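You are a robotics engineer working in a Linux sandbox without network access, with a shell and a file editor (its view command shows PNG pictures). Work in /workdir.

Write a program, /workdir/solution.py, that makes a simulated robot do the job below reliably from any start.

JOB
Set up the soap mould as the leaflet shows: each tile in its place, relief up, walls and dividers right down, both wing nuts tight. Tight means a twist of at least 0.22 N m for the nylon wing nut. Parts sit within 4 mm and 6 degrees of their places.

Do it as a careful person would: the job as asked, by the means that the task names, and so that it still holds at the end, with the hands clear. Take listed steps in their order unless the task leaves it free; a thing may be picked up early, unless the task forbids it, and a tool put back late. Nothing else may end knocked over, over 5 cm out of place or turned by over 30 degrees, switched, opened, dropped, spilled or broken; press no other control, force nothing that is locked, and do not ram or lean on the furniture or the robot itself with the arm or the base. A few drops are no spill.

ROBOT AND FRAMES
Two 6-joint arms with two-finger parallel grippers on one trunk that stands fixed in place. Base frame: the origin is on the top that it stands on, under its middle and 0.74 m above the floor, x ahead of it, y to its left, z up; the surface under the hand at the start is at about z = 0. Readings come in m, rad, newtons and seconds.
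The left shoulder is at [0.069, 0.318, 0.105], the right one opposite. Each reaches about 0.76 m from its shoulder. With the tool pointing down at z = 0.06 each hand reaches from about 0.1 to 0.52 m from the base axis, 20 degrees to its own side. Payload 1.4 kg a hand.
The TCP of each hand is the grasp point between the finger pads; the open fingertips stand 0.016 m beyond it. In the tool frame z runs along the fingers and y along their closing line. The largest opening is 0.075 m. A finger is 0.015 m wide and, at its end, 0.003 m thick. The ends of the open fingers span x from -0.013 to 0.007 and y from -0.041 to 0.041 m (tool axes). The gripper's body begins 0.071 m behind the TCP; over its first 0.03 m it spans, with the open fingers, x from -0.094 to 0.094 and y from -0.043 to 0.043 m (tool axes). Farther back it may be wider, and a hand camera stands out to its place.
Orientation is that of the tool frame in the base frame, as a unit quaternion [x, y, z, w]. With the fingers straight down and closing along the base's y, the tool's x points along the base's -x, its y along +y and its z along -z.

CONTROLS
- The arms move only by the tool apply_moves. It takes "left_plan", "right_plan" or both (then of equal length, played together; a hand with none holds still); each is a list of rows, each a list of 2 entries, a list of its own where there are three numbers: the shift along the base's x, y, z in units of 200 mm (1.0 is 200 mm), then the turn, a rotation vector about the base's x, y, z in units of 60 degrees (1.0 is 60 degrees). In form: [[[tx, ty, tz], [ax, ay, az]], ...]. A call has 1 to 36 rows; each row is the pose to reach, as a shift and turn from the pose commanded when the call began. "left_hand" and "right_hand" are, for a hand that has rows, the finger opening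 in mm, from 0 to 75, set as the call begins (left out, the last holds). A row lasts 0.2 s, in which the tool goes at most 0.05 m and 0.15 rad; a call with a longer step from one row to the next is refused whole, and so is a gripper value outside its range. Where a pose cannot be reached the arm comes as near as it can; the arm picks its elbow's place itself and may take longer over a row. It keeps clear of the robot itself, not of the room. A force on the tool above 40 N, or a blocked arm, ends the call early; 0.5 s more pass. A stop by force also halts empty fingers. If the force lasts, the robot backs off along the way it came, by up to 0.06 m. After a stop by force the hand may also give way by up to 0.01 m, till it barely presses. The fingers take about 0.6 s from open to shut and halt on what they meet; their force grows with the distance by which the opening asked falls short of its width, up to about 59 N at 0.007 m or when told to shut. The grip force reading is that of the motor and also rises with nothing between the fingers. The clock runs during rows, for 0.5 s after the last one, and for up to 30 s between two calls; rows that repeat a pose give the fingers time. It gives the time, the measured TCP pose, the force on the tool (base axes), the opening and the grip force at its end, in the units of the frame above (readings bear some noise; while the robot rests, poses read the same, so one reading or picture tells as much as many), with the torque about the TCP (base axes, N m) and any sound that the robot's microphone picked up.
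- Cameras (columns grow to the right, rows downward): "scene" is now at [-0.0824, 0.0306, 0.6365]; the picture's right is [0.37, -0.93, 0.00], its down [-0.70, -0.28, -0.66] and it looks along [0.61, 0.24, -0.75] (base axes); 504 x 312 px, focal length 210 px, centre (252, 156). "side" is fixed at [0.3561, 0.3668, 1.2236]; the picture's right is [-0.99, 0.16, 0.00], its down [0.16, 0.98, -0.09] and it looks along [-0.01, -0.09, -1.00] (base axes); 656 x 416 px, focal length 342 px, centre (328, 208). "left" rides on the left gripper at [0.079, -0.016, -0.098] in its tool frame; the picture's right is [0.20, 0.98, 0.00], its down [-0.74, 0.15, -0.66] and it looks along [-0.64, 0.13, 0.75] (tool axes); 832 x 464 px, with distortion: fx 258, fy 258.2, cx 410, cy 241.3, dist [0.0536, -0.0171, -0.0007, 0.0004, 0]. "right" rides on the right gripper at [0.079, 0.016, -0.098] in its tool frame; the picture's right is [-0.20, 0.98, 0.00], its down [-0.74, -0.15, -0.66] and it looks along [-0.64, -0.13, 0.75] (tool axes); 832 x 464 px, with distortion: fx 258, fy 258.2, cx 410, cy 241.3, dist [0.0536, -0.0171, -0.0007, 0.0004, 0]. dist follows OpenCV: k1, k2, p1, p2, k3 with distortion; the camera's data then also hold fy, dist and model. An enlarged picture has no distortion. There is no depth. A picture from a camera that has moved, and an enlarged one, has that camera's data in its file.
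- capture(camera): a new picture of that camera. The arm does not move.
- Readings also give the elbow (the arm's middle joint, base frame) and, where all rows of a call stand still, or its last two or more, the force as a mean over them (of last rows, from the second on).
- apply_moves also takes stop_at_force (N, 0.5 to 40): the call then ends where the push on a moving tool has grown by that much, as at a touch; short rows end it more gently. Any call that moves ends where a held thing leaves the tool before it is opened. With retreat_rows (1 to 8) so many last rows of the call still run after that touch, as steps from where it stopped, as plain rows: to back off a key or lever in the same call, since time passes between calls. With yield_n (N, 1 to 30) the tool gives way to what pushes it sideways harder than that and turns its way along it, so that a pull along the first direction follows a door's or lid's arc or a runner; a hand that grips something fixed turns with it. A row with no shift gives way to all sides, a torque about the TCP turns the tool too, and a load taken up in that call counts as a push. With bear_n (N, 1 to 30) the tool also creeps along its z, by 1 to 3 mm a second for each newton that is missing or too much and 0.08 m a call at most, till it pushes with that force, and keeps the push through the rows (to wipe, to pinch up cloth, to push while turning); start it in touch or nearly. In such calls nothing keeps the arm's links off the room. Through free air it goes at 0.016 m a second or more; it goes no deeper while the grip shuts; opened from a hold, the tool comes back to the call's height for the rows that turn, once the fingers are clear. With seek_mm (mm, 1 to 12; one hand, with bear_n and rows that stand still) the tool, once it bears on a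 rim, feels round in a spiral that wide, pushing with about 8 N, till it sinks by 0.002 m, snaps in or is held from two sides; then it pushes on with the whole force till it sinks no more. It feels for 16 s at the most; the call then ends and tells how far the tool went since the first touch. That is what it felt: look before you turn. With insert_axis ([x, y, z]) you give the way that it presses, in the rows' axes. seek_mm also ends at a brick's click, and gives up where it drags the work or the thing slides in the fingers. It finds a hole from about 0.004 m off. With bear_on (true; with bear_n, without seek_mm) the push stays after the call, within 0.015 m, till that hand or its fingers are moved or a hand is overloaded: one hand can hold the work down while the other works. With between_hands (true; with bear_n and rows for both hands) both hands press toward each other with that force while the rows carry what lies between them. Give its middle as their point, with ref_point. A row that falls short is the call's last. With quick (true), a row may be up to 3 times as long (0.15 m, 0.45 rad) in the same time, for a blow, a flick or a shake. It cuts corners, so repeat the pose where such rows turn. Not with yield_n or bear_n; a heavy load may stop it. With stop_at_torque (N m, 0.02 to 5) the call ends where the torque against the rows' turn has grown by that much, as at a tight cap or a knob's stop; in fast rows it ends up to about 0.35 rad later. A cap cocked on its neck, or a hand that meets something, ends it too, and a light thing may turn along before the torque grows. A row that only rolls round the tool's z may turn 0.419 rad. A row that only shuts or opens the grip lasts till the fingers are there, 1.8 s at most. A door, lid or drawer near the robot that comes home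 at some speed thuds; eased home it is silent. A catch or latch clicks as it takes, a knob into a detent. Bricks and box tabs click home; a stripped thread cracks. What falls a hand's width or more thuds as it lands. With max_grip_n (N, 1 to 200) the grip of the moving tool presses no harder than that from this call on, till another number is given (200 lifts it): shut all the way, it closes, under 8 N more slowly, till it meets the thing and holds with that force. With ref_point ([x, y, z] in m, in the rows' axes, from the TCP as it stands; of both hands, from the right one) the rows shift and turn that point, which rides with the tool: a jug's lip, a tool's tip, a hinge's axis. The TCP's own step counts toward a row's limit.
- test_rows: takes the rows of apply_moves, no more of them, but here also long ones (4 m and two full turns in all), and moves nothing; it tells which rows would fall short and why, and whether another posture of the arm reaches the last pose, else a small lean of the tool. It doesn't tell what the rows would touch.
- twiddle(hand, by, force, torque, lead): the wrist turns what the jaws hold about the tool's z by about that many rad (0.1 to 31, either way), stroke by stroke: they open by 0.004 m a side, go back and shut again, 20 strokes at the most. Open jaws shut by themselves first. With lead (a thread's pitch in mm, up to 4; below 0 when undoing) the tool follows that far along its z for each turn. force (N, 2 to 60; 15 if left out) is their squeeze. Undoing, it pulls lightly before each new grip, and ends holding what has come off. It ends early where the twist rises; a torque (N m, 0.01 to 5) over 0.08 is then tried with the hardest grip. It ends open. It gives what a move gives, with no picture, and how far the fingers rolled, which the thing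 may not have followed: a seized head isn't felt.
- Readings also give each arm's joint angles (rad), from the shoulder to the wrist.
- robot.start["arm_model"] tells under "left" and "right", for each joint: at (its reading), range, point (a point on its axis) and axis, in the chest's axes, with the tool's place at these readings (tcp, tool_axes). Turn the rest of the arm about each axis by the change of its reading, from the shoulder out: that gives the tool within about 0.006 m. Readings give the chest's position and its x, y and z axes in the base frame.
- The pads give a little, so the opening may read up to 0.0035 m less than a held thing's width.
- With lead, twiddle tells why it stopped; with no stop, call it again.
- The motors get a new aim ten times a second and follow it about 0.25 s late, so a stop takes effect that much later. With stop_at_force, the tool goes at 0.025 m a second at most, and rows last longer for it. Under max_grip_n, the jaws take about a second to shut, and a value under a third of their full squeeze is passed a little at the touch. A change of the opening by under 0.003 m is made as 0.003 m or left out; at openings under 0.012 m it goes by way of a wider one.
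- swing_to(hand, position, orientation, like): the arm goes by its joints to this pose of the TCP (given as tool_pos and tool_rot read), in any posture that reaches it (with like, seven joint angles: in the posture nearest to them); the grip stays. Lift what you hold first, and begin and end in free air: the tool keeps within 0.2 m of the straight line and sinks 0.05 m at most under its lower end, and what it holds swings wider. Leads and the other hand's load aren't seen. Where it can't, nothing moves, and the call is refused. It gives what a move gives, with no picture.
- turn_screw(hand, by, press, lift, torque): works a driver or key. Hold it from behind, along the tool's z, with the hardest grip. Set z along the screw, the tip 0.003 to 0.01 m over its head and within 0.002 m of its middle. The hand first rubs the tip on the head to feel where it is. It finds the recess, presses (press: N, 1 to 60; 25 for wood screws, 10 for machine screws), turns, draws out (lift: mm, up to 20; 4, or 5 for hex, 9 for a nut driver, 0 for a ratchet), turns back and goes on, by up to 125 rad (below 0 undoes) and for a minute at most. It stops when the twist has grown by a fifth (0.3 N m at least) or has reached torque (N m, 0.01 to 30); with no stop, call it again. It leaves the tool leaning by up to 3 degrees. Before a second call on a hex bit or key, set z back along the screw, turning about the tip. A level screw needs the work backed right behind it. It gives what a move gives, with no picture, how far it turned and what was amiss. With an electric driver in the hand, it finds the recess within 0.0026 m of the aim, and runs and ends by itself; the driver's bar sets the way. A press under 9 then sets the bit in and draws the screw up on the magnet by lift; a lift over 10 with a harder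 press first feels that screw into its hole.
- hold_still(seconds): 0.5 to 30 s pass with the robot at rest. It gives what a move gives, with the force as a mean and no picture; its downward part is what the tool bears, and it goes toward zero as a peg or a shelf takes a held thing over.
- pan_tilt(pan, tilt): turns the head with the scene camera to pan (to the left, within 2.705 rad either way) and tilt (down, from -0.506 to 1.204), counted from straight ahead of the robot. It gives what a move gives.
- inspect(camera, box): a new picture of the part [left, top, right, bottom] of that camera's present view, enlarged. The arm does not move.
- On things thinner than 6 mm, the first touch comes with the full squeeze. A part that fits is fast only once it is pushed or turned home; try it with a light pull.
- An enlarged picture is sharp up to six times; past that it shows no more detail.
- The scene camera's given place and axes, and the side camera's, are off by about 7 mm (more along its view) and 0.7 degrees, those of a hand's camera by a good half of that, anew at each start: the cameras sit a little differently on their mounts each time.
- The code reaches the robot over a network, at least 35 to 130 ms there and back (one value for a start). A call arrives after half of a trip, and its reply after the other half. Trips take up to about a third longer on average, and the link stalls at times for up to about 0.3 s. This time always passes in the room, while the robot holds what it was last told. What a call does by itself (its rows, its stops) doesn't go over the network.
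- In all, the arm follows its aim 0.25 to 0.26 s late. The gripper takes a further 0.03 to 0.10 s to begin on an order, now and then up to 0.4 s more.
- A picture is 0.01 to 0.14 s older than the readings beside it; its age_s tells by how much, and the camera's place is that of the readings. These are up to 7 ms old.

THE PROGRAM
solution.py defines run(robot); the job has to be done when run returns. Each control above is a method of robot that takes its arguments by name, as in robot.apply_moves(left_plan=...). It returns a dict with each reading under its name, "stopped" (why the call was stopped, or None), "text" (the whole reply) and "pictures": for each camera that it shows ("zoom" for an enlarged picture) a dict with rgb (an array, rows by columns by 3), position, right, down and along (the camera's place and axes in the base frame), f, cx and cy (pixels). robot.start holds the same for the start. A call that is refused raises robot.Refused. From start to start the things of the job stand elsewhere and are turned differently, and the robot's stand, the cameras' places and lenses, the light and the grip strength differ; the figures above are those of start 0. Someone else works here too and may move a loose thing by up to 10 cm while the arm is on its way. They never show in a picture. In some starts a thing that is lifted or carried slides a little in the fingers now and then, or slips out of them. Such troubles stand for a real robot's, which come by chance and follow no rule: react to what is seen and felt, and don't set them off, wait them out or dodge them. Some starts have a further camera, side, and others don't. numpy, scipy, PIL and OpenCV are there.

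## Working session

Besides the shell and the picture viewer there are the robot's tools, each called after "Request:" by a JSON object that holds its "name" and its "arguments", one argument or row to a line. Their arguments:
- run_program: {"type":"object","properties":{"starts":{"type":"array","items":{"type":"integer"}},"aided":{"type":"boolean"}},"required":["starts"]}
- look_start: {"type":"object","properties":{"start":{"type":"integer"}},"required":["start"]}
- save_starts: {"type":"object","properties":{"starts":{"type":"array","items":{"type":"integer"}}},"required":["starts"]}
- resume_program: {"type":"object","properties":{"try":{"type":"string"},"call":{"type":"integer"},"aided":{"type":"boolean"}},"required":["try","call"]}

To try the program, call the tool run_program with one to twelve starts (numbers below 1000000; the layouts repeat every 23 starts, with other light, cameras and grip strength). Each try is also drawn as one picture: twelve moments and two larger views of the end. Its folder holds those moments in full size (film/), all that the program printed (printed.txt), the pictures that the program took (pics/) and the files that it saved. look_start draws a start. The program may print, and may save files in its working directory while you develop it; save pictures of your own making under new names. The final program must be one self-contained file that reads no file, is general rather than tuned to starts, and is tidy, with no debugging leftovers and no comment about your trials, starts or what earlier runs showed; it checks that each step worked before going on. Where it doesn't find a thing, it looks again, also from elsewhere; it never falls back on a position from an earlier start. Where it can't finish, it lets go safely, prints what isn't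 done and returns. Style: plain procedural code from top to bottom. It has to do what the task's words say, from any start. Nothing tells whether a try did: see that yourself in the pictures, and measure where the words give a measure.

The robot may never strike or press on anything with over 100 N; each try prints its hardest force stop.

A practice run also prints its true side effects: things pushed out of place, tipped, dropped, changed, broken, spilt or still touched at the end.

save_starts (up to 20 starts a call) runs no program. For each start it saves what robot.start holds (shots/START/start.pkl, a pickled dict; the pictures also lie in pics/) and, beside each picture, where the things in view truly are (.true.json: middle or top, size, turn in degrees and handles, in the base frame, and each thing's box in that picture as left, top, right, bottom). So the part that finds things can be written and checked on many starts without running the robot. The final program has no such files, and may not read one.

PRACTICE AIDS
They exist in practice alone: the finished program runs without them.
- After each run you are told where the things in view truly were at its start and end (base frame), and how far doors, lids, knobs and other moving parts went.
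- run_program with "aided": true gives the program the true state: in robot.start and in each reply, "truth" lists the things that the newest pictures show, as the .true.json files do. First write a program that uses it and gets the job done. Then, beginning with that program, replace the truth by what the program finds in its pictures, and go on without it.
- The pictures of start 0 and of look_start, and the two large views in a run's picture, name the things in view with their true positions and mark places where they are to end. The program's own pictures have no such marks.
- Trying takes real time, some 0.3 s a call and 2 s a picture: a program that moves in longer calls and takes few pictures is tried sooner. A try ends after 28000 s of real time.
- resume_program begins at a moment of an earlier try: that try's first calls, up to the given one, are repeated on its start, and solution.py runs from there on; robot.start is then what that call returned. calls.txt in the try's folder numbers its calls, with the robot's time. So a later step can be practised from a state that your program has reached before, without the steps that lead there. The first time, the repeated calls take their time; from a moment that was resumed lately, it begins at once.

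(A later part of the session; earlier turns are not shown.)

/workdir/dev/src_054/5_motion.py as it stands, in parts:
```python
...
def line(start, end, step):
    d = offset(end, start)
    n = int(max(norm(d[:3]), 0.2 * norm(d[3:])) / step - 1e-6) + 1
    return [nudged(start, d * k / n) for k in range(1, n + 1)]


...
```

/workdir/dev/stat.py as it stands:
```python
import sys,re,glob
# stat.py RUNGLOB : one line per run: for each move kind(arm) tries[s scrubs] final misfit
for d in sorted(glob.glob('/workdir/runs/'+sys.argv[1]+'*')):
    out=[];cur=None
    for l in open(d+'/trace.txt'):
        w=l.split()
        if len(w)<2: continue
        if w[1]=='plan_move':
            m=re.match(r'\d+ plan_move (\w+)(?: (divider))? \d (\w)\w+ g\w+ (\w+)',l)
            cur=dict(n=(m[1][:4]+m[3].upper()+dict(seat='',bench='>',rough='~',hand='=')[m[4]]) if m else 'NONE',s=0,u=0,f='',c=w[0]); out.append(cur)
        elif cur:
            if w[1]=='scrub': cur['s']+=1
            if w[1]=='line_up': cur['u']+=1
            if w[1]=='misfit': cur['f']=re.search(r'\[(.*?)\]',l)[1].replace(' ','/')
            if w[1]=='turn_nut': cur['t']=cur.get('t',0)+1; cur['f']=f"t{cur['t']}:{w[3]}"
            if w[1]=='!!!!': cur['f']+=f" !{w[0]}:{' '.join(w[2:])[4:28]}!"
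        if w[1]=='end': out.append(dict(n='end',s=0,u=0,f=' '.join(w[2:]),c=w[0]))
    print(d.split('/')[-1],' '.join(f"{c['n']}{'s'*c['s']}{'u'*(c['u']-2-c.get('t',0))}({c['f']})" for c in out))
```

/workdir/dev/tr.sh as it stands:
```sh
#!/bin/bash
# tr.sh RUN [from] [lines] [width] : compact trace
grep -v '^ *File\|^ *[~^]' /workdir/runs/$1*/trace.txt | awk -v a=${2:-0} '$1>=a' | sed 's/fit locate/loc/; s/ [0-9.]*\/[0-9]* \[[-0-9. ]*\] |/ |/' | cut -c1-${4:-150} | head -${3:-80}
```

Request:
{"name": "run_program", "arguments": {
  "starts": [121,122,123,124,125,126]
}}

```text
start 121: the program ran to its end; ended at 1570 s after 915 calls; force stops 0; side effects: none; picture: runs/056_start121/film.png
truly, at the start (base frame, m): mould base middle [0.253, -0.042, 0.047], turned -11.0 degrees; flower tile middle [0.274, -0.223, 0.007], turned -180.0 degrees; sun tile middle [0.554, -0.277, 0.007], turned 138.0 degrees; leaf tile middle [0.381, -0.351, 0.007], turned 76.0 degrees; leaf tile middle [0.476, -0.175, 0.007], turned 84.0 degrees; sun tile middle [0.386, -0.255, 0.007], turned 21.0 degrees; flower tile middle [0.534, -0.396, 0.007], turned 98.0 degrees; long divider middle [0.342, 0.311, 0.03], turned 0.0 degrees; side wall middle [0.393, 0.159, 0.025], turned -17.0 degrees; end block middle [0.337, -0.472, 0.025], turned 166.0 degrees; short divider middle [0.272, 0.359, 0.03], turned 0.0 degrees; clamp cleat middle [0.372, 0.502, 0.012], turned -37.0 degrees; side wall middle [0.342, 0.252, 0.025], turned 4.0 degrees; end block middle [0.23, -0.33, 0.025], turned 66.0 degrees; short divider middle [0.412, 0.359, 0.03], turned 0.0 degrees; clamp cleat middle [0.517, 0.422, 0.012], turned -7.0 degrees
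truly, at the end (base frame, m): mould base middle [0.253, -0.042, 0.047], turned -11.0 degrees; flower tile middle [0.176, -0.054, 0.025], turned 169.0 degrees; sun tile middle [0.258, -0.016, 0.025], turned 169.0 degrees; leaf tile middle [0.186, -0.002, 0.025], turned 169.0 degrees; leaf tile middle [0.319, -0.082, 0.025], turned -11.0 degrees; sun tile middle [0.247, -0.068, 0.025], turned -11.0 degrees; flower tile middle [0.329, -0.03, 0.025], turned 169.0 degrees; long divider middle [0.253, -0.043, 0.043], turned -11.0 degrees; side wall middle [0.241, -0.099, 0.043], turned 169.0 degrees; end block middle [0.132, -0.018, 0.043], turned 169.0 degrees; short divider middle [0.216, -0.036, 0.043], turned -101.0 degrees; clamp cleat middle [0.132, -0.018, 0.07], turned 169.0 degrees; side wall middle [0.264, 0.016, 0.043], turned -11.0 degrees; end block middle [0.373, -0.065, 0.043], turned -11.0 degrees; short divider middle [0.288, -0.05, 0.043], turned -101.0 degrees; clamp cleat middle [0.373, -0.066, 0.07], turned 169.0 degrees
The mould is set up.

start 122: the program ran to its end; ended at 1703 s after 982 calls; force stops 0; side effects: none; picture: runs/056_start122/film.png
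truly, at the start (base frame, m): mould base middle [0.225, -0.017, 0.047], turned 179.0 degrees; flower tile middle [0.405, -0.161, 0.007], turned -20.0 degrees; sun tile middle [0.637, -0.268, 0.007], turned 113.0 degrees; leaf tile middle [0.271, -0.242, 0.007], turned 112.0 degrees; leaf tile middle [0.506, -0.121, 0.007], turned 15.0 degrees; sun tile middle [0.498, -0.266, 0.007], turned -1.0 degrees; flower tile middle [0.474, -0.352, 0.007], turned 111.0 degrees; long divider middle [0.327, 0.328, 0.03], turned -8.0 degrees; side wall middle [0.313, 0.186, 0.025], turned 8.0 degrees; end block middle [0.229, -0.368, 0.025], turned -167.0 degrees; short divider middle [0.264, 0.385, 0.03], turned -8.0 degrees; clamp cleat middle [0.383, 0.471, 0.012], turned 80.0 degrees; side wall middle [0.426, 0.254, 0.025], turned 1.0 degrees; end block middle [0.164, -0.199, 0.025], turned 30.0 degrees; short divider middle [0.403, 0.366, 0.03], turned -8.0 degrees; clamp cleat middle [0.518, 0.45, 0.012], turned -175.0 degrees
truly, at the end (base frame, m): mould base middle [0.225, -0.017, 0.047], turned 179.0 degrees; flower tile middle [0.152, -0.043, 0.025], turned -1.0 degrees; sun tile middle [0.226, 0.009, 0.025], turned -1.0 degrees; leaf tile middle [0.152, 0.01, 0.025], turned 180.0 degrees; leaf tile middle [0.298, -0.045, 0.025], turned -1.0 degrees; sun tile middle [0.225, -0.044, 0.025], turned -1.0 degrees; flower tile middle [0.298, 0.008, 0.025], turned 179.0 degrees; long divider middle [0.225, -0.018, 0.043], turned -1.0 degrees; side wall middle [0.225, 0.042, 0.043], turned -1.0 degrees; end block middle [0.348, -0.019, 0.043], turned -1.0 degrees; short divider middle [0.261, -0.019, 0.043], turned -91.0 degrees; clamp cleat middle [0.102, -0.016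, 0.07], turned -1.0 degrees; side wall middle [0.224, -0.076, 0.043], turned 179.0 degrees; end block middle [0.102, -0.016, 0.043], turned 179.0 degrees; short divider middle [0.188, -0.018, 0.043], turned -91.0 degrees; clamp cleat middle [0.347, -0.019, 0.07], turned -1.0 degrees
Setback: the fingers do not get around the sun
The mould is set up.

start 123: the program ran to its end; ended at 1667 s after 979 calls; force stops 0; side effects: none; picture: runs/056_start123/film.png
truly, at the start (base frame, m): mould base middle [0.27, -0.026, 0.047], turned 169.0 degrees; flower tile middle [0.5, -0.128, 0.007], turned 20.0 degrees; sun tile middle [0.433, -0.261, 0.007], turned 100.0 degrees; leaf tile middle [0.384, -0.486, 0.007], turned -8.0 degrees; leaf tile middle [0.515, -0.28, 0.007], turned 0.0 degrees; sun tile middle [0.46, -0.363, 0.007], turned 11.0 degrees; flower tile middle [0.539, -0.45, 0.007], turned 36.0 degrees; long divider middle [0.343, 0.234, 0.03], turned 0.0 degrees; side wall middle [0.373, 0.119, 0.025], turned -4.0 degrees; end block middle [0.329, -0.354, 0.025], turned 173.0 degrees; short divider middle [0.273, 0.283, 0.03], turned 0.0 degrees; clamp cleat middle [0.294, 0.44, 0.012], turned 166.0 degrees; side wall middle [0.291, 0.17, 0.025], turned -5.0 degrees; end block middle [0.202, -0.335, 0.025], turned 124.0 degrees; short divider middle [0.413, 0.282, 0.03], turned 0.0 degrees; clamp cleat middle [0.445, 0.416, 0.012], turned -156.0 degrees
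truly, at the end (base frame, m): mould base middle [0.27, -0.025, 0.047], turned 169.0 degrees; flower tile middle [0.193, -0.037, 0.025], turned -11.0 degrees; sun tile middle [0.275, 0.0, 0.025], turned -11.0 degrees; leaf tile middle [0.203, 0.015, 0.025], turned -11.0 degrees; leaf tile middle [0.336, -0.066, 0.025], turned -11.0 degrees; sun tile middle [0.264, -0.051, 0.025], turned -11.0 degrees; flower tile middle [0.347, -0.014, 0.025], turned -11.0 degrees; long divider middle [0.269, -0.026, 0.043], turned -11.0 degrees; side wall middle [0.282, 0.031, 0.043], turned -11.0 degrees; end block middle [0.149, -0.002, 0.043], turned 169.0 degrees; short divider middle [0.233, -0.019, 0.043], turned -102.0 degrees; clamp cleat middle [0.149, -0.002, 0.07], turned -12.0 degrees; side wall middle [0.258, -0.083, 0.043], turned 169.0 degrees; end block middle [0.39, -0.05, 0.043], turned -11.0 degrees; short divider middle [0.305, -0.034, 0.043], turned -102.0 degrees; clamp cleat middle [0.39, -0.05, 0.07], turned 168.0 degrees
The mould is set up.

start 124: the program ran to its end; ended at 1540 s after 946 calls; force stops 0; side effects: none; picture: runs/056_start124/film.png
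truly, at the start (base frame, m): mould base middle [0.267, 0.027, 0.047], turned 55.0 degrees; flower tile middle [0.415, -0.18, 0.007], turned 0.0 degrees; sun tile middle [0.501, -0.266, 0.007], turned 3.0 degrees; leaf tile middle [0.279, -0.217, 0.007], turned 39.0 degrees; leaf tile middle [0.521, -0.185, 0.007], turned -7.0 degrees; sun tile middle [0.383, -0.262, 0.007], turned 38.0 degrees; flower tile middle [0.496, -0.356, 0.007], turned -37.0 degrees; long divider middle [0.353, 0.323, 0.03], turned 7.0 degrees; side wall middle [0.335, 0.231, 0.025], turned 1.0 degrees; end block middle [0.231, -0.383, 0.025], turned 45.0 degrees; short divider middle [0.278, 0.362, 0.03], turned 7.0 degrees; clamp cleat middle [0.232, 0.495, 0.012], turned -139.0 degrees; side wall middle [0.38, 0.27, 0.025], turned 0.0 degrees; end block middle [0.438, -0.539, 0.025], turned 154.0 degrees; short divider middle [0.417, 0.38, 0.03], turned 7.0 degrees; clamp cleat middle [0.469, 0.478, 0.012], turned -125.0 degrees
truly, at the end (base frame, m): mould base middle [0.266, 0.028, 0.047], turned 55.0 degrees; flower tile middle [0.246, -0.047, 0.025], turned 55.0 degrees; sun tile middle [0.244, 0.043, 0.025], turned 55.0 degrees; leaf tile middle [0.202, -0.016, 0.025], turned 55.0 degrees; leaf tile middle [0.33, 0.073, 0.025], turned 55.0 degrees; sun tile middle [0.288, 0.013, 0.025], turned 55.0 degrees; flower tile middle [0.286, 0.104, 0.025], turned 55.0 degrees; long divider middle [0.265, 0.028, 0.043], turned 55.0 degrees; side wall middle [0.218, 0.062, 0.043], turned 55.0 degrees; end block middle [0.337, 0.129, 0.043], turned 55.0 degrees; short divider middle [0.286, 0.058, 0.043], turned -35.0 degrees; clamp cleat middle [0.337, 0.129, 0.07], turned -125.0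 degrees; side wall middle [0.314, -0.006, 0.043], turned -125.0 degrees; end block middle [0.195, -0.072, 0.043], turned -125.0 degrees; short divider middle [0.244, -0.002, 0.043], turned -35.0 degrees; clamp cleat middle [0.195, -0.073, 0.07], turned -125.0 degrees
Setback: the block is not where it was seen
The mould is set up.

start 125: the program ran to its end; ended at 1663 s after 928 calls; force stops 0; side effects: none; picture: runs/056_start125/film.png
truly, at the start (base frame, m): mould base middle [0.273, 0.107, 0.047], turned -48.0 degrees; flower tile middle [0.38, -0.132, 0.007], turned -134.0 degrees; sun tile middle [0.533, -0.169, 0.007], turned -3.0 degrees; leaf tile middle [0.443, -0.289, 0.007], turned 149.0 degrees; leaf tile middle [0.491, -0.072, 0.007], turned 29.0 degrees; sun tile middle [0.299, -0.257, 0.007], turned -14.0 degrees; flower tile middle [0.561, -0.287, 0.007], turned -88.0 degrees; long divider middle [0.356, 0.416, 0.03], turned 6.0 degrees; side wall middle [0.406, 0.318, 0.025], turned -3.0 degrees; end block middle [0.195, -0.123, 0.025], turned 119.0 degrees; short divider middle [0.282, 0.457, 0.03], turned 6.0 degrees; clamp cleat middle [0.098, 0.494, 0.012], turned 129.0 degrees; side wall middle [0.367, 0.361, 0.025], turned 2.0 degrees; end block middle [0.24, -0.381, 0.025], turned 146.0 degrees; short divider middle [0.421, 0.471, 0.03], turned 6.0 degrees; clamp cleat middle [0.454, 0.574, 0.012], turned -96.0 degrees
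truly, at the end (base frame, m): mould base middle [0.273, 0.107, 0.047], turned -48.0 degrees; flower tile middle [0.205, 0.144, 0.025], turned 131.0 degrees; sun tile middle [0.293, 0.124, 0.025], turned -49.0 degrees; leaf tile middle [0.302, 0.034, 0.025], turned -48.0 degrees; leaf tile middle [0.245, 0.179, 0.025], turned 131.0 degrees; sun tile middle [0.253, 0.089, 0.025], turned -48.0 degrees; flower tile middle [0.341, 0.07, 0.025], turned 132.0 degrees; long divider middle [0.273, 0.107, 0.043], turned -49.0 degrees; side wall middle [0.23, 0.068, 0.043], turned 132.0 degrees; end block middle [0.193, 0.198, 0.043], turned 131.0 degrees; short divider middle [0.249, 0.134, 0.043], turned 42.0 degrees; clamp cleat middle [0.192, 0.198, 0.07], turned 131.0 degrees; side wall middle [0.317, 0.145, 0.043], turned -49.0 degrees; end block middle [0.356, 0.015, 0.043], turned -49.0 degrees; short divider middle [0.298, 0.079, 0.043], turned 41.0 degrees; clamp cleat middle [0.354, 0.016, 0.07], turned -49.0 degrees
Setback: the sun is not where it was seen
The mould is set up.

start 126: the program ran to its end; ended at 1870 s after 1103 calls; force stops 0; side effects: none; picture: runs/056_start126/film.png
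truly, at the start (base frame, m): mould base middle [0.337, 0.031, 0.047], turned 68.0 degrees; flower tile middle [0.301, -0.223, 0.007], turned -26.0 degrees; sun tile middle [0.69, -0.255, 0.007], turned 13.0 degrees; leaf tile middle [0.42, -0.379, 0.007], turned 134.0 degrees; leaf tile middle [0.515, -0.202, 0.007], turned 175.0 degrees; sun tile middle [0.418, -0.252, 0.007], turned 8.0 degrees; flower tile middle [0.525, -0.423, 0.007], turned -174.0 degrees; long divider middle [0.429, 0.342, 0.03], turned 20.0 degrees; side wall middle [0.347, 0.226, 0.025], turned -1.0 degrees; end block middle [0.238, -0.374, 0.025], turned 86.0 degrees; short divider middle [0.347, 0.364, 0.03], turned 20.0 degrees; clamp cleat middle [0.187, 0.414, 0.012], turned 180.0 degrees; side wall middle [0.38, 0.27, 0.025], turned 0.0 degrees; end block middle [0.416, -0.532, 0.025], turned 92.0 degrees; short divider middle [0.479, 0.411, 0.03], turned 20.0 degrees; clamp cleat middle [0.463, 0.501, 0.012], turned -82.0 degrees
truly, at the end (base frame, m): mould base middle [0.335, 0.031, 0.047], turned 68.0 degrees; flower tile middle [0.332, -0.046, 0.025], turned 68.0 degrees; sun tile middle [0.36, 0.021, 0.025], turned 68.0 degrees; leaf tile middle [0.283, -0.026, 0.025], turned -112.0 degrees; leaf tile middle [0.388, 0.088, 0.025], turned -113.0 degrees; sun tile middle [0.311, 0.041, 0.025], turned 68.0 degrees; flower tile middle [0.339, 0.109, 0.025], turned -112.0 degrees; long divider middle [0.335, 0.031, 0.043], turned 68.0 degrees; side wall middle [0.281, 0.053, 0.043], turned 68.0 degrees; end block middle [0.289, -0.082, 0.043], turned -112.0 degrees; short divider middle [0.321, -0.003, 0.043], turned -22.0 degrees; clamp cleat middle [0.382, 0.145, 0.07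], turned 66.0 degrees; side wall middle [0.389, 0.009, 0.043], turned -112.0 degrees; end block middle [0.381, 0.144, 0.043], turned 67.0 degrees; short divider middle [0.348, 0.065, 0.043], turned -22.0 degrees; clamp cleat middle [0.289, -0.082, 0.07], turned -112.0 degrees
Setback: the nut slipped out of the fingers
The mould is set up.
```

```bash
cd /workdir; python dev/stat.py 056; grep -c "route lacks" runs/056*/trace.txt; grep -h "turn_nut True" runs/056*/trace.txt | cut -c1-120; grep -h "TEXT" runs/056*/trace.txt | cut -d' ' -f2- | sed 's/[0-9.]\+/#/g' | sort | uniq -c | sort -rn | cut -c1-200 | head
```

```text
056_start121 sunR(0.5/-0.3) flowR(0.5/-0.1) leafR(0.4/0.2) leafR(0.4/0.1) sunR(0.8/0./) flowR(0.7/0.1) wallLssu(1.1/0.3) wallL(0.4/-0.2) blocR(0.4/-0.4) blocR>() blocR(0.6/0./) longL(1.5/0./) shorL(1.4/0.7) shorL(1.4/0.7) cleaL(0.7/0./) cleaL(0.8/0.3) nutL>() nutLu(t13:0.45) nutL~() nutL(t13:0.48) end(real=1377)
056_start122 flowR(0.3/-0.2) leafR(0.3/0./) sunR(0.9/-0.1) flowRsu(1./0.1) leafR(0.4/0.3) sunR~(523.6/-16.5) sunR~(396.5/-17.3) sunR(0.6/0.4) wallLssu(0.7/0.5) wallL(0.4/0./) blocRs(0.8/0./) blocR>() blocR(1.9/2./) longL(1.4/0.2) shorL(1.4/0.3) shorL(1.5/0.3) cleaL(0.7/-0.1) cleaL(1.4/0.1) nutR() nutR(t14:0.46) nutR>() nutR>() nutR(t13:0.55) end(real=1538)
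056_start123 sunRs(0.4/-0.4) leafR(0.4/0./) sunR(0.6/-0.2) flowRs(0.9/0.1) leafR(0.4/0.1) flowR(0.5/0./) wallL(0.6/0.5) wallL(0.4/-0.2) blocR(0.7/-0.5) blocR>() blocR(1./0.2) longL(1.1/0.1) shorL(1.9/0.5) shorL(1.7/0.5) cleaL(1.2/0.7) cleaL(0.5/0.3) nutR>() nutL(t13:0.47) nutL~() nutL>() nutLu(t14:0.48) end(real=1508)
056_start124 leafR(0.5/0.3) sunR(0.3/0.1) flowR(0.5/0.2) sunR(0.4/0.2) flowR(0.7/0.3) leafR(0.5/0.3) wallLs(0.4/-0.1) wallL(0.2/0.1) blocR(398.1/35.8) blocR(1./-0.6) blocR>() blocL(0.5/0.4) longL(1.5/-0.4) shorL() shorL(1.5/0.5) shorL(1.1/0.5) cleaL(0.6/0.4) cleaL(0.7/0.2) nutR(t13:0.49) nutR>() nutR(t14:0.46) end(real=1393)
056_start125 sunR(1./1.1) leafRs(0.6/0./) flowR(0.2/0.1) sunR(348.2/-17.8) sunR(0.4/0./) leafR(0.5/0.2) flowR>() flowR(0.5/0./) wallLs(0.7/-0.4) wallL>() wallR(0.8/0./) blocL(1.2/0.5) blocRs(1.3/0.3) longL(1.6/-0.1) shorLsu(0.4/0.5) shorL(1./0.4) cleaL(0.4/-0.1) cleaL(1./-0.2) nutL(t14:0.49) nutL(t14:0.43) end(real=1417)
056_start126 flowR(0.8/0.2) sunR(0.5/0.1) leafR(0.4/0.1) flowR(0.1/0.3) leafR(0.5/0.6) sunR>() sunL() sunL=() sunL(0.4/-0.1) wallL(0.8/-0.4) wallLs(0.3/0.2) blocR(1.1/-0.2) blocR>() blocLu(0.8/-0.2) longL(0.6/-0.7) shorL(1./0.4) shorL(0.9/0.3) cleaL(1./0.4) cleaL(0.7/0.3) nutR>() nutLs(t14:0.52) nutR~( !810:nut slipped out of the f!) nutR>() nutRu(t14:0.45) end(real=1703)
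runs/056_start121/trace.txt:0
runs/056_start122/trace.txt:0
runs/056_start123/trace.txt:0
runs/056_start124/trace.txt:0
runs/056_start125/trace.txt:0
runs/056_start126/trace.txt:0
705 turn_nut True 0.45 idle 0.06 left 0.76 of 3.49 grip 21.1 22.0 off [-2.2 -4.4 -0.2] F[-1 -2 1] lag[4 5 3]
909 turn_nut True 0.48 idle 0.06 left 0.25 of 3.49 grip 10.4 20.4 off [1. 1.4 -0.2] F[3 2 2] lag[-1 -2 2]
748 turn_nut True 0.46 idle 0.08 left 2.71 of 3.49 grip 15.3 21.3 off [1.4 0.7 1.5] F[0 0 0] lag[0 0 -4]
976 turn_nut True 0.55 idle 0.08 left -0.00 of 3.49 grip 18.8 21.6 off [2.1 0.8 0.1] F[2 1 6] lag[-2 0 -8]
697 turn_nut True 0.47 idle 0.07 left 0.77 of 3.49 grip 24.7 22.2 off [-1.4 -5. 0.1] F[-1 -2 4] lag[2 5 -1]
973 turn_nut True 0.48 idle 0.07 left 1.65 of 3.49 grip 8.1 20.3 off [0.9 -1.9 -3.8] F[0 1 1] lag[0 0 -2]
702 turn_nut True 0.49 idle 0.06 left 2.20 of 3.49 grip 21.4 22.4 off [4.3 1.5 1.3] F[0 2 3] lag[-3 -1 -8]
941 turn_nut True 0.46 idle 0.08 left 2.86 of 3.49 grip 18.8 21.8 off [-4. 2.4 -0.1] F[-2 0 0] lag[3 -4 2]
763 turn_nut True 0.49 idle 0.07 left 2.85 of 3.49 grip 16.7 21.1 off [1.9 1.9 0.8] F[-2 2 -1] lag[0 -1 -3]
923 turn_nut True 0.43 idle 0.07 left 2.71 of 3.49 grip 16.1 20.7 off [0.6 2.2 -1.7] F[0 1 0] lag[0 -1 3]
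793 turn_nut True 0.52 idle 0.06 left 3.11 of 3.49 grip 16.5 21.4 off [-0.7 0.8 0.3] F[0 1 0] lag[1 0 -3]
1098 turn_nut True 0.45 idle 0.07 left 2.85 of 3.49 grip 15.8 21.1 off [-2.5 0.8 -1.4] F[-2 -1 0] lag[2 -1 1]
```

```bash
cd /workdir; n=$(grep -m1 '!!!!' runs/056_start122/trace.txt | cut -d' ' -f1); dev/tr.sh 056_start122 $((n-14)) 36 190
```

```text
195 loc x1 right | leaf 2 0.99/153 [0.2 0.4 0.2 0.1 0.2 0. ]
195 misfit leaf [0.4 0.3] [0.2 0.4 0.2 0.1 0.2 0. ]
195 ==== next_move t=352 real=348 placed=5 435MB
195 plan_move sun 2 right gNone rough cost 3.2 [420 -280 0]
197 marks right sun 2 1 [0.0, -0.24]
197 fit sight x1 right | sun 2 0.84/257 [-0.2 0.1 0. 0. 0. 0.3]
202 line_up [-0.1 0.4 -2.4 0.1 0.2 0. ] F[-1 -1 0] lag[3 2 4]
203 reach [0.8 0. 9.5 0.1 -0.9 0.1] F[-3 -1 1] lag[2 2 -5] q[-0.6 6.9 14.5 1.9 11. -4.5]
204 reach [5.7 0.1 9.4 -0.1 -1.9 0.2] F[-2 -1 1] lag[-4 2 -15] q[-0.6 7. 14.4 1.7 11. -4.5]
205 reach [6.6 0.2 8.6 0.1 -1.7 0. ] F[-2 0 3] lag[-10 2 -23] q[-0.6 7. 14.3 1.7 11. -4.5]
206 reach [3.6 0.8 8. 0.3 -0.6 -0.1] F[-3 1 3] lag[-14 1 -24] q[-0.6 7. 14.3 2. 11. -4.4]
207 reach [3.7 0.5 8.3 0.3 -0.6 -0.2] F[1 -1 3] lag[-17 1 -24] q[-0.6 7. 14.3 2. 11. -4.4]
207 !!!! the fingers do not get around the sun
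207 ==== take_stock t=375 real=362 placed=5 435MB
220 fit find_group x1 head | leaf 2 0.98/108 [0. 0.6 0.1 -0.1 0. 0. ]
220 find_group base 0.9295078750385399
220 out_of_place []
220 out_of_place []
220 survey 2 views sun 2:0.93[641 -264 0]
220 marks head sun 2 0 [1.13, 0.0]
220 marks head sun 2 0 [1.07, 0.0]
220 best_guess sun 2 head 6 0.89 [641 -263 0] up[0. 0. 100.] yaw 113 0s
220 fit guess_head x12 
224 marks right sun 2 1 [0.0, -0.63]
224 marks right sun 2 1 [0.0, -0.59]
224 marks right sun 2 1 [0.0, -0.64]
224 marks right sun 2 1 [0.0, -0.55]
224 marks right sun 2 1 [0.0, -0.63]
224 marks right sun 2 1 [0.0, -0.54]
224 marks right sun 2 1 [0.0, -0.11]
224 marks right sun 2 -1 [0.29, 0.0]
224 marks right sun 2 0 [0.0, -0.3]
224 marks right sun 2 -1 [0.29, 0.0]
224 marks right sun 2 1 [0.0, -0.31]
224 marks right sun 2 1 [0.0, -0.1]
224 best_guess sun 2 right 7 0.85 [640 -263 1] up[0. 0. 100.] yaw 113 2s
```

```bash
cd /workdir; cat src/7_calibration.py src/7z_fallen.py
```

```text
# ---------------------------------------------------------------- calibrating the arms and cameras on the parts

FINGERTIP = np.array([0.0, 0.0, 0.016])


def fingertips_seen(job, arm):
    """Where the point between the fingertips lies for the hand's camera, or None if the fingers show badly."""
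    views = []
    for width in (0.02, 0.075):
        set_jaws(job, arm, width)
        view = look(job, arm, apply(tool(job, arm), np.array(cuboid(-30, 15, -55, 55, -20, 25)) / 1000))
        view["only here"] = [("hand", FINGERS[k], shift(0, k * opening(job, arm) / 2, 0)) for k in (-1, 1)]
        views.append(dict(view, body="camera", mount=np.eye(4)))
    nominal = job["nominal mount"][arm]
    poses = search(views, [], {"hand": np.eye(4), "camera": nominal}, ["camera"], {"hand"}, 3.5, 0.1)
    result = fit(views, [], poses, [prior("camera", None, nominal, 4, 0.2)], {"hand"}, (5, 3, 2), 2.0)
    return apply(inv(result["poses"]["camera"]), FINGERTIP) if result["share"]["hand"] > 0.7 else None


def viewpoints(job, arm, centres, count, chosen=()):
    """Adds joint angles, as unlike as may be, at which the hand looks at one of the centres from a safe height."""
    rng, chosen, n = np.random.default_rng(job["setbacks"]), list(chosen), 800
    centre = rng.choice(centres, n) + [0, 0, 0.02]
    bearing = np.arctan2(*(centre - arm_foot(arm)).T[1::-1])
    R = rz(bearing) @ ry(-rng.uniform(-0.2, 0.9, n)) @ rx(rng.uniform(-0.45, 0.45, n)) @ rz(rng.uniform(-1.2, 1.2, n)) @ DOWN
    tools = pose(R, centre - R[:, :, 2] * rng.uniform(0.14, 0.21, (n, 1)))
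    q, margin = joints_for(job, arm, tools)
    room = np.minimum(clearance(tools, hand_balls(arm, 0.075), obstacles(job)), room_for_arm(job, arm, q, obstacles(job)))
    q = q[(margin > 0.1) & (tools[:, 2, 3] > 0.14) & (room > 0.035)]
    while len(q) and len(chosen) < count:
        gaps = norm((q[:, None] - chosen) * [3, 2, 2, 1, 1, 0.6]).min(1) if chosen else -norm(q - q.mean(0))
        chosen.append(q[gaps.argmax()])
    return chosen


def landmarks(job):
    return {name for name in job["poses"] if job["kind"][name] != "nut"}


def total_share(result, names):
    return sum(result["share"][name] * result["count"][name] for name in names) / (sum(result["count"][name] for name in names) + 10)


def anchored(job, view, mm, degrees):
    """The view with its camera's pose fitted to the parts in it; None if that fails."""
    body, scene, poses, names = view["body"], bench_scene(job), poses_with(job, [view]), landmarks(job)
    for spread in (1, 2, 0.5, 3):
        start = search([view], scene, poses, [body], names, spread * mm, spread * degrees, view["pose"] @ shift(0, 0, 0.1))
        result = fit([view], scene, start, [prior(body, None, start[body], 10, 2)], names, (8, 5, 3), 5.0)
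        if total_share(result, names) > 0.55:
            return dict(view, pose=result["poses"][body], covariance=result["covariance"][body], maps={})
    return None


def adjust(job, views):
    """Fits the parts and the views' cameras to one another."""
    poses, names = poses_with(job, views), landmarks(job)
    priors = [prior(view["body"], None, view["pose"], 6, 0.6) for view in views] + [belief(job, name, poses) for name in names]
    result = fit(views, bench_scene(job), poses, priors, names, (6, 4, 3, 2), 6.0)
    job["poses"].update({name: result["poses"][name] for name in names})
    start = result["poses"]
    for view in views:
        alone = fit([view], bench_scene(job), start, [prior(view["body"], None, start[view["body"]], 10, 2)], names, (2,), 6.0)
        view.update(pose=alone["poses"][view["body"]], covariance=alone["covariance"][view["body"]])


def solve_calibration(job, source, views, fingertips=None):
    """Finds how an arm or the head stands, how its joints misread and how its camera sits. Gives each view's misfit."""
    views = [view for view in views if view["source"] == source]
    sigma = np.r_[0.015, 0.015, 0.004, 0.012, 0.02, 0.02, np.full(6, 0.03), np.repeat([0.007, 0.012] if source == "head" else [0.004, 0.005], 3)]
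    floor = np.diag(np.repeat([0.0007, 0.003], 3) ** 2)
    weights = [np.linalg.cholesky(inv(4 * view["covariance"] + floor)).T for view in views]

    def residuals(x):
        stand, joint_error, mount = (x * sigma).reshape(3, 6)
        job["stand"][source], job["mount"][source] = nudged(np.eye(4), stand), nudged(job["nominal mount"][source], mount)
        job["calibration"][source] = job["joint_error"][source] = joint_error
        misfits = []
        for view, weight in zip(views, weights):
            T = job["stand"][source] @ view["reading"] if source == "head" else tool_for(job, source, view["reading"])
            misfits.append(weight @ offset(T @ job["mount"][source] @ inv(view["mount"]), view["pose"]))
        if fingertips is not None:
            misfits.append((apply(job["mount"][source], fingertips) - FINGERTIP) / 0.0003)
        return np.concatenate(misfits + [x])

    best = least_squares(residuals, np.zeros(len(sigma)), loss="soft_l1", f_scale=2, max_nfev=25).x
    return norm(residuals(best)[:6 * len(views)].reshape(-1, 6))


def align_head(job, views):
    """Makes the head's views agree with one another, by way of the parts that are known so far."""
    fitted = list(filter(None, (anchored(job, view, 8, 1) for view in views)))
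    adjust(job, fitted)
    solve_calibration(job, "head", fitted)
    for view in views:
        view["pose"] = job["stand"]["head"] @ view["reading"] @ job["mount"]["head"] @ inv(view["mount"])
    adjust(job, views)


def calibrate(job, head_views):
    """Has each hand look at the parts from several sides, and works out the errors of the arms and the head."""
    fingertips, views = dict.fromkeys(ARMS), []
    for arm in ARMS:
        rest(job, arm)
        fingertips[arm], count = fingertips_seen(job, arm), 0
        solve_calibration(job, arm, views, fingertips[arm])
        centres = [job["poses"][name][:3, 3] for name in sorted(landmarks(job))]
        for q in viewpoints(job, arm, centres, 9, viewpoints(job, arm, [job["poses"]["base"][:3, 3]], 4)):
            travel(job, arm, q)
            if fingertips[arm] is None:
                fingertips[arm] = fingertips_seen(job, arm)
            whole = view_of(job, arm, enlarged(job, arm, (0, 0) + job["lens"][arm]["rgb"].shape[1::-1]))
            view = anchored(job, kept(job, whole), *((4, 0.7) if count else (12, 2.0)))
            if view:
                views, count = views + [view], count + 1
                solve_calibration(job, arm, views, fingertips[arm])
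        if count < 4:
            raise Setback(f"the {arm} hand's camera does not find the parts")
    adjust(job, views)
    views += [anchored(job, view, 4, 0.4) or view for view in head_views]
    adjust(job, views)
    for source in ARMS + ["head"]:
        if np.median(solve_calibration(job, source, views, fingertips.get(source))) > 5:
            raise Setback(f"the pictures from the {source} camera do not agree")
    job["calibrated"] = True

# ---------------------------------------------------------------- finding a part that has fallen or been moved

def face_points(kind):
    """Points spread over the faces of a part's bulk, and for each the outward normal times the area that it stands for."""
    low, high = SHAPES[kind]["boxes"][0] if kind == "cleat" else SHAPES[kind]["box"] * ([0.9, 0.6, 0.9] if kind == "nut" else 1)
    counts = np.clip(np.round((high - low) / np.cbrt(np.prod(high - low)) * 3.5), 1, 16).astype(int)
    points, areas = [], []
    for axis in range(3):
        for sign, side in ((-1, low), (1, high)):
            steps = [side[k:k + 1] if k == axis else low[k] + (np.arange(n) + 0.5) / n * (high - low)[k] for k, n in enumerate(counts)]
            points.append(np.stack(np.meshgrid(*steps), -1).reshape(-1, 3))
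            areas += [sign * np.eye(3)[axis] * np.prod(np.delete((high - low) / counts, axis))] * len(points[-1])
    return np.vstack(points), np.array(areas)


def relief_map(job):
    """The height of the known things over the bench, in cells of 2 mm."""
    xy = np.stack(np.meshgrid(*[np.arange(low, high, 0.002) for low, high in BENCH.T], indexing="ij"), -1)
    placed = [(name, solid, job["poses"][name]) for name, solid, _ in bench_scene(job) if job["poses"][name][2, 3] < 0.12]
    depth = cast(np.array([0, 0, 8.0]), np.c_[xy.reshape(-1, 2) / 8, -np.ones(xy.size // 2)], placed)[0]
    return np.maximum(8 - depth, 0).reshape(xy.shape[:2]).astype(np.float32)


def evidence(job, view, kind):
    """For every second pixel: whether it speaks for (1) or against (-1) the part showing there, and the depth of the known things."""
    m, camera = SHAPES[kind]["material"][0], camera_of(view)
    poses, own = poses_with(job, [view]), view["material"][::2, ::2] == SHAPES[kind]["material"][0]
    rays = rays_of(view, camera, np.argwhere(np.ones_like(own))[:, ::-1] * 2.0)
    depth, material, _ = cast(camera[:3, 3], rays, [(name, solid, poses[name] @ local) for name, solid, local in bench_scene(job)])
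    known = cv2.dilate((material == m).reshape(own.shape).astype(np.uint8), np.ones((3, 3))) > 0
    points = camera[:3, 3] + rays * np.minimum(depth, 2)[:, None] / np.where(material == 0, 1.1, 1)[:, None]
    on_bench = (free_of_clutter(job["clutter"], points[:, :2]) > 0).reshape(own.shape)
    value = np.where(own, 1.0 * (~known & on_bench), -1) * ~silhouettes(job, view, view["only here"])[::2, ::2]
    return np.dstack([cv2.GaussianBlur(value.astype(np.float32), (0, 0), 1), depth.reshape(own.shape)]).astype(np.float32)


def tumbled(job, views, kind, near=None):
    """Likely poses for a part that may lie anyhow, on the bench or on other things, judged by the materials in the views."""
    rng, heights = np.random.default_rng(job["setbacks"]), relief_map(job)
    (points, areas), rim = face_points(kind), SHAPES[kind]["points"]
    points, feet = points - middle(kind), np.vstack([rim[::len(rim) // 150 + 1], points]) - middle(kind)
    maps, radius, seeds = [evidence(job, view, kind) for view in views], norm(feet).max(), []
    for view, values in zip(views, maps):
        camera = camera_of(view)
        rays = rays_of(view, camera, np.argwhere(values[..., 0] > 0.6)[:, ::-1] * 2.0)
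        xy = camera[:2, 3] + rays[:, :2] * (rng.uniform(0, 0.07, (len(rays), 1)) - camera[2, 3]) / np.minimum(rays[:, 2:], -0.01)
        seeds.append(xy if near is None else xy[norm(xy - near[:2]) < radius + 0.06])
    if not sum(len(xy) for xy in seeds):
        return []

    def weigh(R, xy):
        turned_feet = feet @ R.transpose(0, 2, 1)
        gaps = turned_feet[..., 2] - sample(heights, (turned_feet[..., :2] + xy[:, None] - BENCH[0])[..., ::-1] / 0.002)
        centre = np.c_[xy, -gaps.min(1)]
        tipping = np.max([np.where(turned_feet @ way > -0.003, gaps, 1).min(1) for way in rz(np.arange(8) * np.pi / 4)[:, 0]], 0) + centre[:, 2]
        world, facing, score = points @ R.transpose(0, 2, 1) + centre[:, None], areas @ R.transpose(0, 2, 1), 0
        for view, values in zip(views, maps):
            camera = camera_of(view)
            rays = world - camera[:3, 3]
            seen = rays @ camera[:3, :3]
            uv = project(view, seen)
            value, depth = np.moveaxis(sample(values, uv / 2), -1, 0)
            shown = ((uv > 0) & (uv < view["size"])).all(2) & (seen[..., 2] < depth + 0.003)
            score += (value * shown * np.maximum(-(facing * rays).sum(2), 0) / norm(rays)).sum(1)
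        return score / len(views) / (norm(areas).sum() / 4) - 15 * tipping, centre

    n, faces = 6000, np.array([rx(k * np.pi / 2) for k in range(2)] + [ry(np.pi / 2)])
    R = rz(rng.uniform(0, 2 * np.pi, n)) @ rx(rng.normal(size=n) * rng.choice([0, 0.15, 0.5], n)) @ rz(rng.uniform(0, 2 * np.pi, n))
    R, xy = R @ rng.choice(faces, n), rng.choice(np.vstack(seeds), n) + rng.normal(size=(n, 2)) * 0.15 * radius
    score, centre = (np.concatenate(column) for column in zip(*[weigh(R[k:k + 1000], xy[k:k + 1000]) for k in range(0, n, 1000)]))
    for count, size in zip((60, 50, 40, 30, 24, 18, 12, 10, 8, 6, 5), np.geomspace(0.012, 0.0012, 11)):
        keep, extent = [], np.abs(R) @ np.ptp(SHAPES[kind]["box"], axis=0)
        for k in np.argsort(-score)[:1500]:
            if len(keep) < count and (norm(centre[keep] - centre[k]) + norm(extent[keep] - extent[k])).min(initial=1) > 0.25 * radius:
                keep.append(k)
        steps = rng.normal(size=(len(keep), 1200 // count, 5)) * size * rng.choice([0, 0.5, 1.5], (len(keep), 1200 // count, 5))
        steps[:, 0] = 0
        turns = rot((steps[..., 2:] / np.maximum(norm(np.cross(feet[:, None], np.eye(3))).max(0), 0.02)).reshape(-1, 3))
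        R, xy = np.repeat(R[keep], 1200 // count, 0) @ turns, (centre[keep, None, :2] + steps[..., :2]).reshape(-1, 2)
        score, centre = weigh(R, xy)
        best = score.reshape(len(keep), -1).argmax(1) + np.arange(len(keep)) * (1200 // count)
        R, score, centre = R[best], score[best], centre[best]
    return [pose(R[k], centre[k] - R[k] @ middle(kind)) for k in np.argsort(-score) if score[k] > 0.5 * score.max()]


def best_guess(job, views, name, guesses):
    """Fits each guess at a missing part's pose to the views. Gives how well the best one shows, and its pose.

    A part with nothing to lean on most likely lies level."""
    kind, around, tries = job["kind"][name], obstacles(job), [(0, None)]
    scene, poses = bench_scene(job) + [(name, SHAPES[kind], np.eye(4))], poses_with(job, views)
    radii = np.ptp(SHAPES[kind]["box"], axis=0)[[[1, 2], [0, 2], [0, 1]]].max(1) / 2
    degrees = np.degrees(0.003 / np.maximum(radii, 0.02))
    for T in guesses + [T @ flipped(kind) for T in guesses if kind in ("cleat", "nut")]:
        alone = clearance(T[None], part_balls(kind, pose()), around, bench=False)[0] > 0.004
        for level in {False, alone}:
            spread = ((3, 3, 0), (0, 0, degrees.min())) if level else (3, degrees, T @ pose(p=middle(kind)))
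            start = search(views, scene, dict(poses, **{name: levelled(kind, T)[0] if level else T}), [name], {name}, *spread)
            start[name] = right_way_round(views, scene, start, name, kind)
            result = fit(views, scene, start, [belief(job, name, start) if level else prior(name, None, start[name], 5, 5)], {name}, (5, 3, 3), 3.0)
            likely = 1 - alone * np.clip(40 * levelled(kind, result["poses"][name])[1] - 0.1, 0, 0.3)
            tries.append((likely * shows(job, result, name) * min(result["count"][name] / 60, 1) ** 0.3, result["poses"][name]))
    return best_of(tries)


def close_views(job, centre):
    """Pictures of a place from the nearer hand, taken from two sides and fitted to the known parts."""
    views = []
    for arm in sorted(ARMS, key=lambda arm: norm(centre - arm_foot(arm))):
        for q in [] if views or holds(job, arm) else viewpoints(job, arm, [centre], 3)[1:]:
            travel(job, arm, q, 0.075)
            view = kept(job, look(job, arm, centre + corners_of(np.array([[-0.12, -0.12, 0], [0.12, 0.12, 0.04]]))))
            result = fit([view], bench_scene(job), poses_with(job, [view]), [prior(view["body"], None, view["pose"], 1, 0.2)], landmarks(job), (5, 3))
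            views.append(with_materials(job, dict(view, pose=result["poses"][view["body"]])))
    return views


def track_down(job, name, views, guesses):
    """Looks for a part however it lies: first in the head's views, then from close by. Says whether it was found."""
    kind, last = job["kind"][name], job["last seen"].get(name, job["poses"]["base"])
    job["poses"].pop(name, None)
    merit, T = best_guess(job, views, name, [T for T in guesses + tumbled(job, views, kind) if not ruled_out(job, kind, T)])
    places = [apply(last, middle(kind)), last[:3, 3] + np.random.default_rng(job["setbacks"]).normal(size=3) * 0.1]
    if merit > 0.45:
        guesses = [T] + guesses
        places = [apply(T, middle(kind))] + [place for place in places if norm((place - apply(T, middle(kind)))[:2]) > 0.05]
    for place in places:
        close = close_views(job, place * [1, 1, 0])
        closer, U = best_guess(job, close, name, guesses + tumbled(job, close, kind, place)) if close else (0, None)
        if closer > 0.6 or merit > 0.8:
            job["poses"][name] = U if closer > 0.6 else T
            return True
    if merit > 0.45:
        rule_out(job, kind, T)
    return False
```

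```bash
cd /workdir; cat src/[0-9]*.py > dev/f.py; awk '{l=length($0); if(l>120)a++; if(l>130)b++; if(l>140)c++; if(l>150)d++} END{print a,b,c,d}' dev/f.py; python - <<'E'
import ast,re,collections
src=open('/workdir/dev/f.py').read(); t=ast.parse(src)
words=collections.Counter(re.findall(r'[A-Za-z_][A-Za-z_0-9]*',src))
for n in t.body:
    if isinstance(n,ast.FunctionDef):
        if words[n.name]<2 and n.name!='run': print('unused fn',n.name)
        st={x.id for x in ast.walk(n) if isinstance(x,ast.Name) and isinstance(x.ctx,ast.Store)}|{a.arg for f in ast.walk(n) if isinstance(f,(ast.FunctionDef,ast.Lambda)) for a in f.args.args}
        ld={x.id for x in ast.walk(n) if isinstance(x,ast.Name) and isinstance(x.ctx,ast.Load)}
        if st-ld-{'_'}: print(n.name,'unused',st-ld-{'_'})
    elif isinstance(n,ast.Assign):
        for x in ast.walk(n):
            if isinstance(x,ast.Name) and isinstance(x.ctx,ast.Store) and words[x.id]<2: print('unused const',x.id)
top={n.name for n in t.body if isinstance(n,ast.FunctionDef)}
for n in t.body:
    if isinstance(n,ast.FunctionDef):
        st={x.id for x in ast.walk(n) if isinstance(x,ast.Name) and isinstance(x.ctx,ast.Store)}|{a.arg for a in n.args.args}
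        if st&top: print(n.name,'shadows',st&top, [s for s in st&top if any(isinstance(c,ast.Call) and isinstance(c.func,ast.Name) and c.func.id==s for c in ast.walk(n))])
E
which black ruff yapf autopep8 pyflakes
```

```text
138 58 21 4
edge_candidates shadows {'line', 'reach'} []
fit shadows {'reach'} []
hand_balls shadows {'opening'} []
hand_blocks shadows {'opening'} []
grasps_across shadows {'lever'} []
spots_for shadows {'rest'} []
plan_by_way_of_bench shadows {'rest'} []
rough_grasp shadows {'tool'} []
plan_aside shadows {'rest'} []
belief shadows {'play'} []
sight shadows {'rise'} []which: no black in (/usr/local/sbin:/usr/local/bin:/usr/sbin:/usr/bin:/sbin:/bin)
which: no ruff in (/usr/local/sbin:/usr/local/bin:/usr/sbin:/usr/bin:/sbin:/bin)
which: no yapf in (/usr/local/sbin:/usr/local/bin:/usr/sbin:/usr/bin:/sbin:/bin)
which: no autopep8 in (/usr/local/sbin:/usr/local/bin:/usr/sbin:/usr/bin:/sbin:/bin)
which: no pyflakes in (/usr/local/sbin:/usr/local/bin:/usr/sbin:/usr/bin:/sbin:/bin)
```

```bash
cd /workdir; cat > dev/wrap.py <<'E'
import sys,io,tokenize,ast
W=120
def scan(src):
    """per physical line: list of (token, stack of opening columns before it)"""
    out={};stack=[];prev=None
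    for t in tokenize.generate_tokens(io.StringIO(src).readline):
        if t.type in (tokenize.NL,tokenize.NEWLINE,tokenize.INDENT,tokenize.DEDENT,tokenize.COMMENT,tokenize.ENDMARKER): continue
        name=tokenize.tok_name[t.type]
        if name=='FSTRING_START': stack.append(None)
        out.setdefault(t.start[0],[]).append((t,list(stack),prev))
        if name=='FSTRING_END': stack.pop()
        if t.type==tokenize.OP and t.string in '([{': stack.append((t.end[1],t.string))
        if t.type==tokenize.OP and t.string in ')]}': stack.pop()
        prev=t
    return out
COST={'for':0,'if':0.6,'else':0.5,'or':0.8,'and':1,',':1,'+':1.6,'-':1.8,'|':1.5,'&':1.5,'*':2.6,'/':2.6,'@':2.8,'>':2.5,'<':2.5}
def options(line,toks):
    for t,stack,prev in toks[1:]:
        if None in stack or not stack or line[t.start[1]-1]!=' ': continue
        kind=',' if prev.string==',' else t.string if t.string in COST and line[t.end[1]:t.end[1]+1]==' ' else None
        if kind is None: continue
        head,tail=line[:t.start[1]].rstrip(),' '*stack[-1][0]+line[t.start[1]:]
        if kind==',' and ' for ' in head and ' in ' not in head[head.rindex(' for '):]: continue
        if len(head)>W or len(tail)>=len(line)-4: continue
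        inner=min((len(s) for u,s,_ in toks if u.start[1]>t.start[1]),default=9)
        cost=2*len(stack)+COST[kind]+max(len(tail)-W,0)*0.2+(len(tail)>W)*3+abs(len(head)-len(tail))/90+(len(tail.strip())<14)*1.5+stack[-1][0]/45+3*(stack[-1][1]=='[' and kind==',')
        yield cost,[head,tail]
def parenthesised(line,toks):
    if toks[0][1] or toks[-1][0].string in (',',) or len(toks[-1][1])>1 or (toks[-1][1] and toks[-1][0].string not in ')]}'): return None
    first=toks[0][0].string
    if first in ('if','elif','while'): i=toks[1][0].start[1]; return line[:i]+'('+line[i:-1]+'):'
    if first=='return': i=toks[1][0].start[1]; return line[:i]+'('+line[i:]+')'
    for k,(t,s,_) in enumerate(toks):
        if not s and t.string in ('=','+=') and first not in ('for','def'): i=toks[k+1][0].start[1]; return line[:i]+'('+line[i:]+')'
def wrap(src):
    lines=src.split('\n');n=0;left=[]
    while n<len(lines):
        if len(lines[n])>W:
            toks=scan('\n'.join(lines)).get(n+1); opts=[]
            if toks:
                opts=list(options(lines[n],toks)); p=parenthesised(lines[n],toks)
                if p:
                    ptoks=scan(p.lstrip()+'\n'+('' if not p.endswith(':') else ' pass\n'))[1]; ind=len(p)-len(p.lstrip())
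                    ptoks=scan('if 1:\n'*(ind>0)+p+'\n')[1+(ind>0)]
                    opts+=[(c+1.2,o) for c,o in options(p,ptoks) if len(o[1])-len(o[1].lstrip())==p.index('(',len(os.path.commonprefix([p,lines[n]]))-1 if p[len(os.path.commonprefix([p,lines[n]]))]!='(' else len(os.path.commonprefix([p,lines[n]])))+1] if 0 else [(c+1.2,o) for c,o in options(p,ptoks) if c<6.5]
            if opts: lines[n:n+1]=min(opts)[1]; print('\n'.join(min(opts)[1]),file=sys.stderr) if '-v' in sys.argv else 0
            else: left.append(lines[n])
        n+=1
    out='\n'.join(lines); assert ast.dump(ast.parse(out))==ast.dump(ast.parse(src))
    for l in left: print('LEFT',l,file=sys.stderr)
    return out
sys.stdout.write(wrap(open(sys.argv[1]).read()))
E
time python dev/wrap.py dev/f.py > dev/g.py; wc -l dev/g.py; diff dev/f.py dev/g.py | grep '^>' | cut -c3- | awk 'length>120' 
```

```text
2699 dev/g.pyLEFT     Gives the poses, each wanted body's share of edge points found and their number, and each moved body's covariance."""
LEFT     """The pose that a part's grasps go by. A lying nut may have rolled onto a wing; the hand follows that slope only a little."""
LEFT # A plan names a part, a grasp and the part's goal. There it goes into a seat, to the other hand's next grasp, or onto the bench.
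LEFT     """The least gap that both arms, with their tools at these poses or drawn back, keep from all else and from each other's links."""
LEFT     """Any grip that gets hold of a part, askew if need be: for one that lies too far off or too awkwardly. None if there is none."""
LEFT     """Takes the arm to the joint angles q, over and around what is on the bench. An idle other arm is put to rest first."""
LEFT     """How well a part's edges were found. A glossy black nut never shows all of its own, nor does a cleat over its shadow."""
LEFT     """Adds to a view the material that each pixel shows, judged against the bench's colour and its brightness nearby."""
LEFT     """Points spread over the faces of a part's bulk, and for each the outward normal times the area that it stands for."""
LEFT     """For every second pixel: whether it speaks for (1) or against (-1) the part showing there, and the depth of the known things."""
LEFT     """Likely poses for a part that may lie anyhow, on the bench or on other things, judged by the materials in the views."""
LEFT     """Takes the part and lifts it, unless it is a wall that needs just a push. Gives False if it lies so differently that a new plan is needed."""
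LEFT     """Fits the hand, the mould and a part that is held or has just been put down to pictures from the hand and the head."""
LEFT     """Where to take a part that is at T and goes to goal, allowing for how the walls, grooves and slots that take it truly stand."""
LEFT     """Turns the hand about the stud to a heading, once the jaws are as asked. Shortens the stroke where the arm falls short."""
LEFT     """Turns a nut that sits on its stud, stroke by stroke, till it is tight on the cleat or has dragged the cleat askew."""
LEFT     """Fits the rack and its dividers as one, taking what looked like the long divider for either row. Gives their merits."""
LEFT     """Goes through the leaflet's steps, and takes stock after each setback. Ends when all is done or nothing comes of many tries."""

real	0m16.295s
user	0m15.871s
sys	0m0.227s
```

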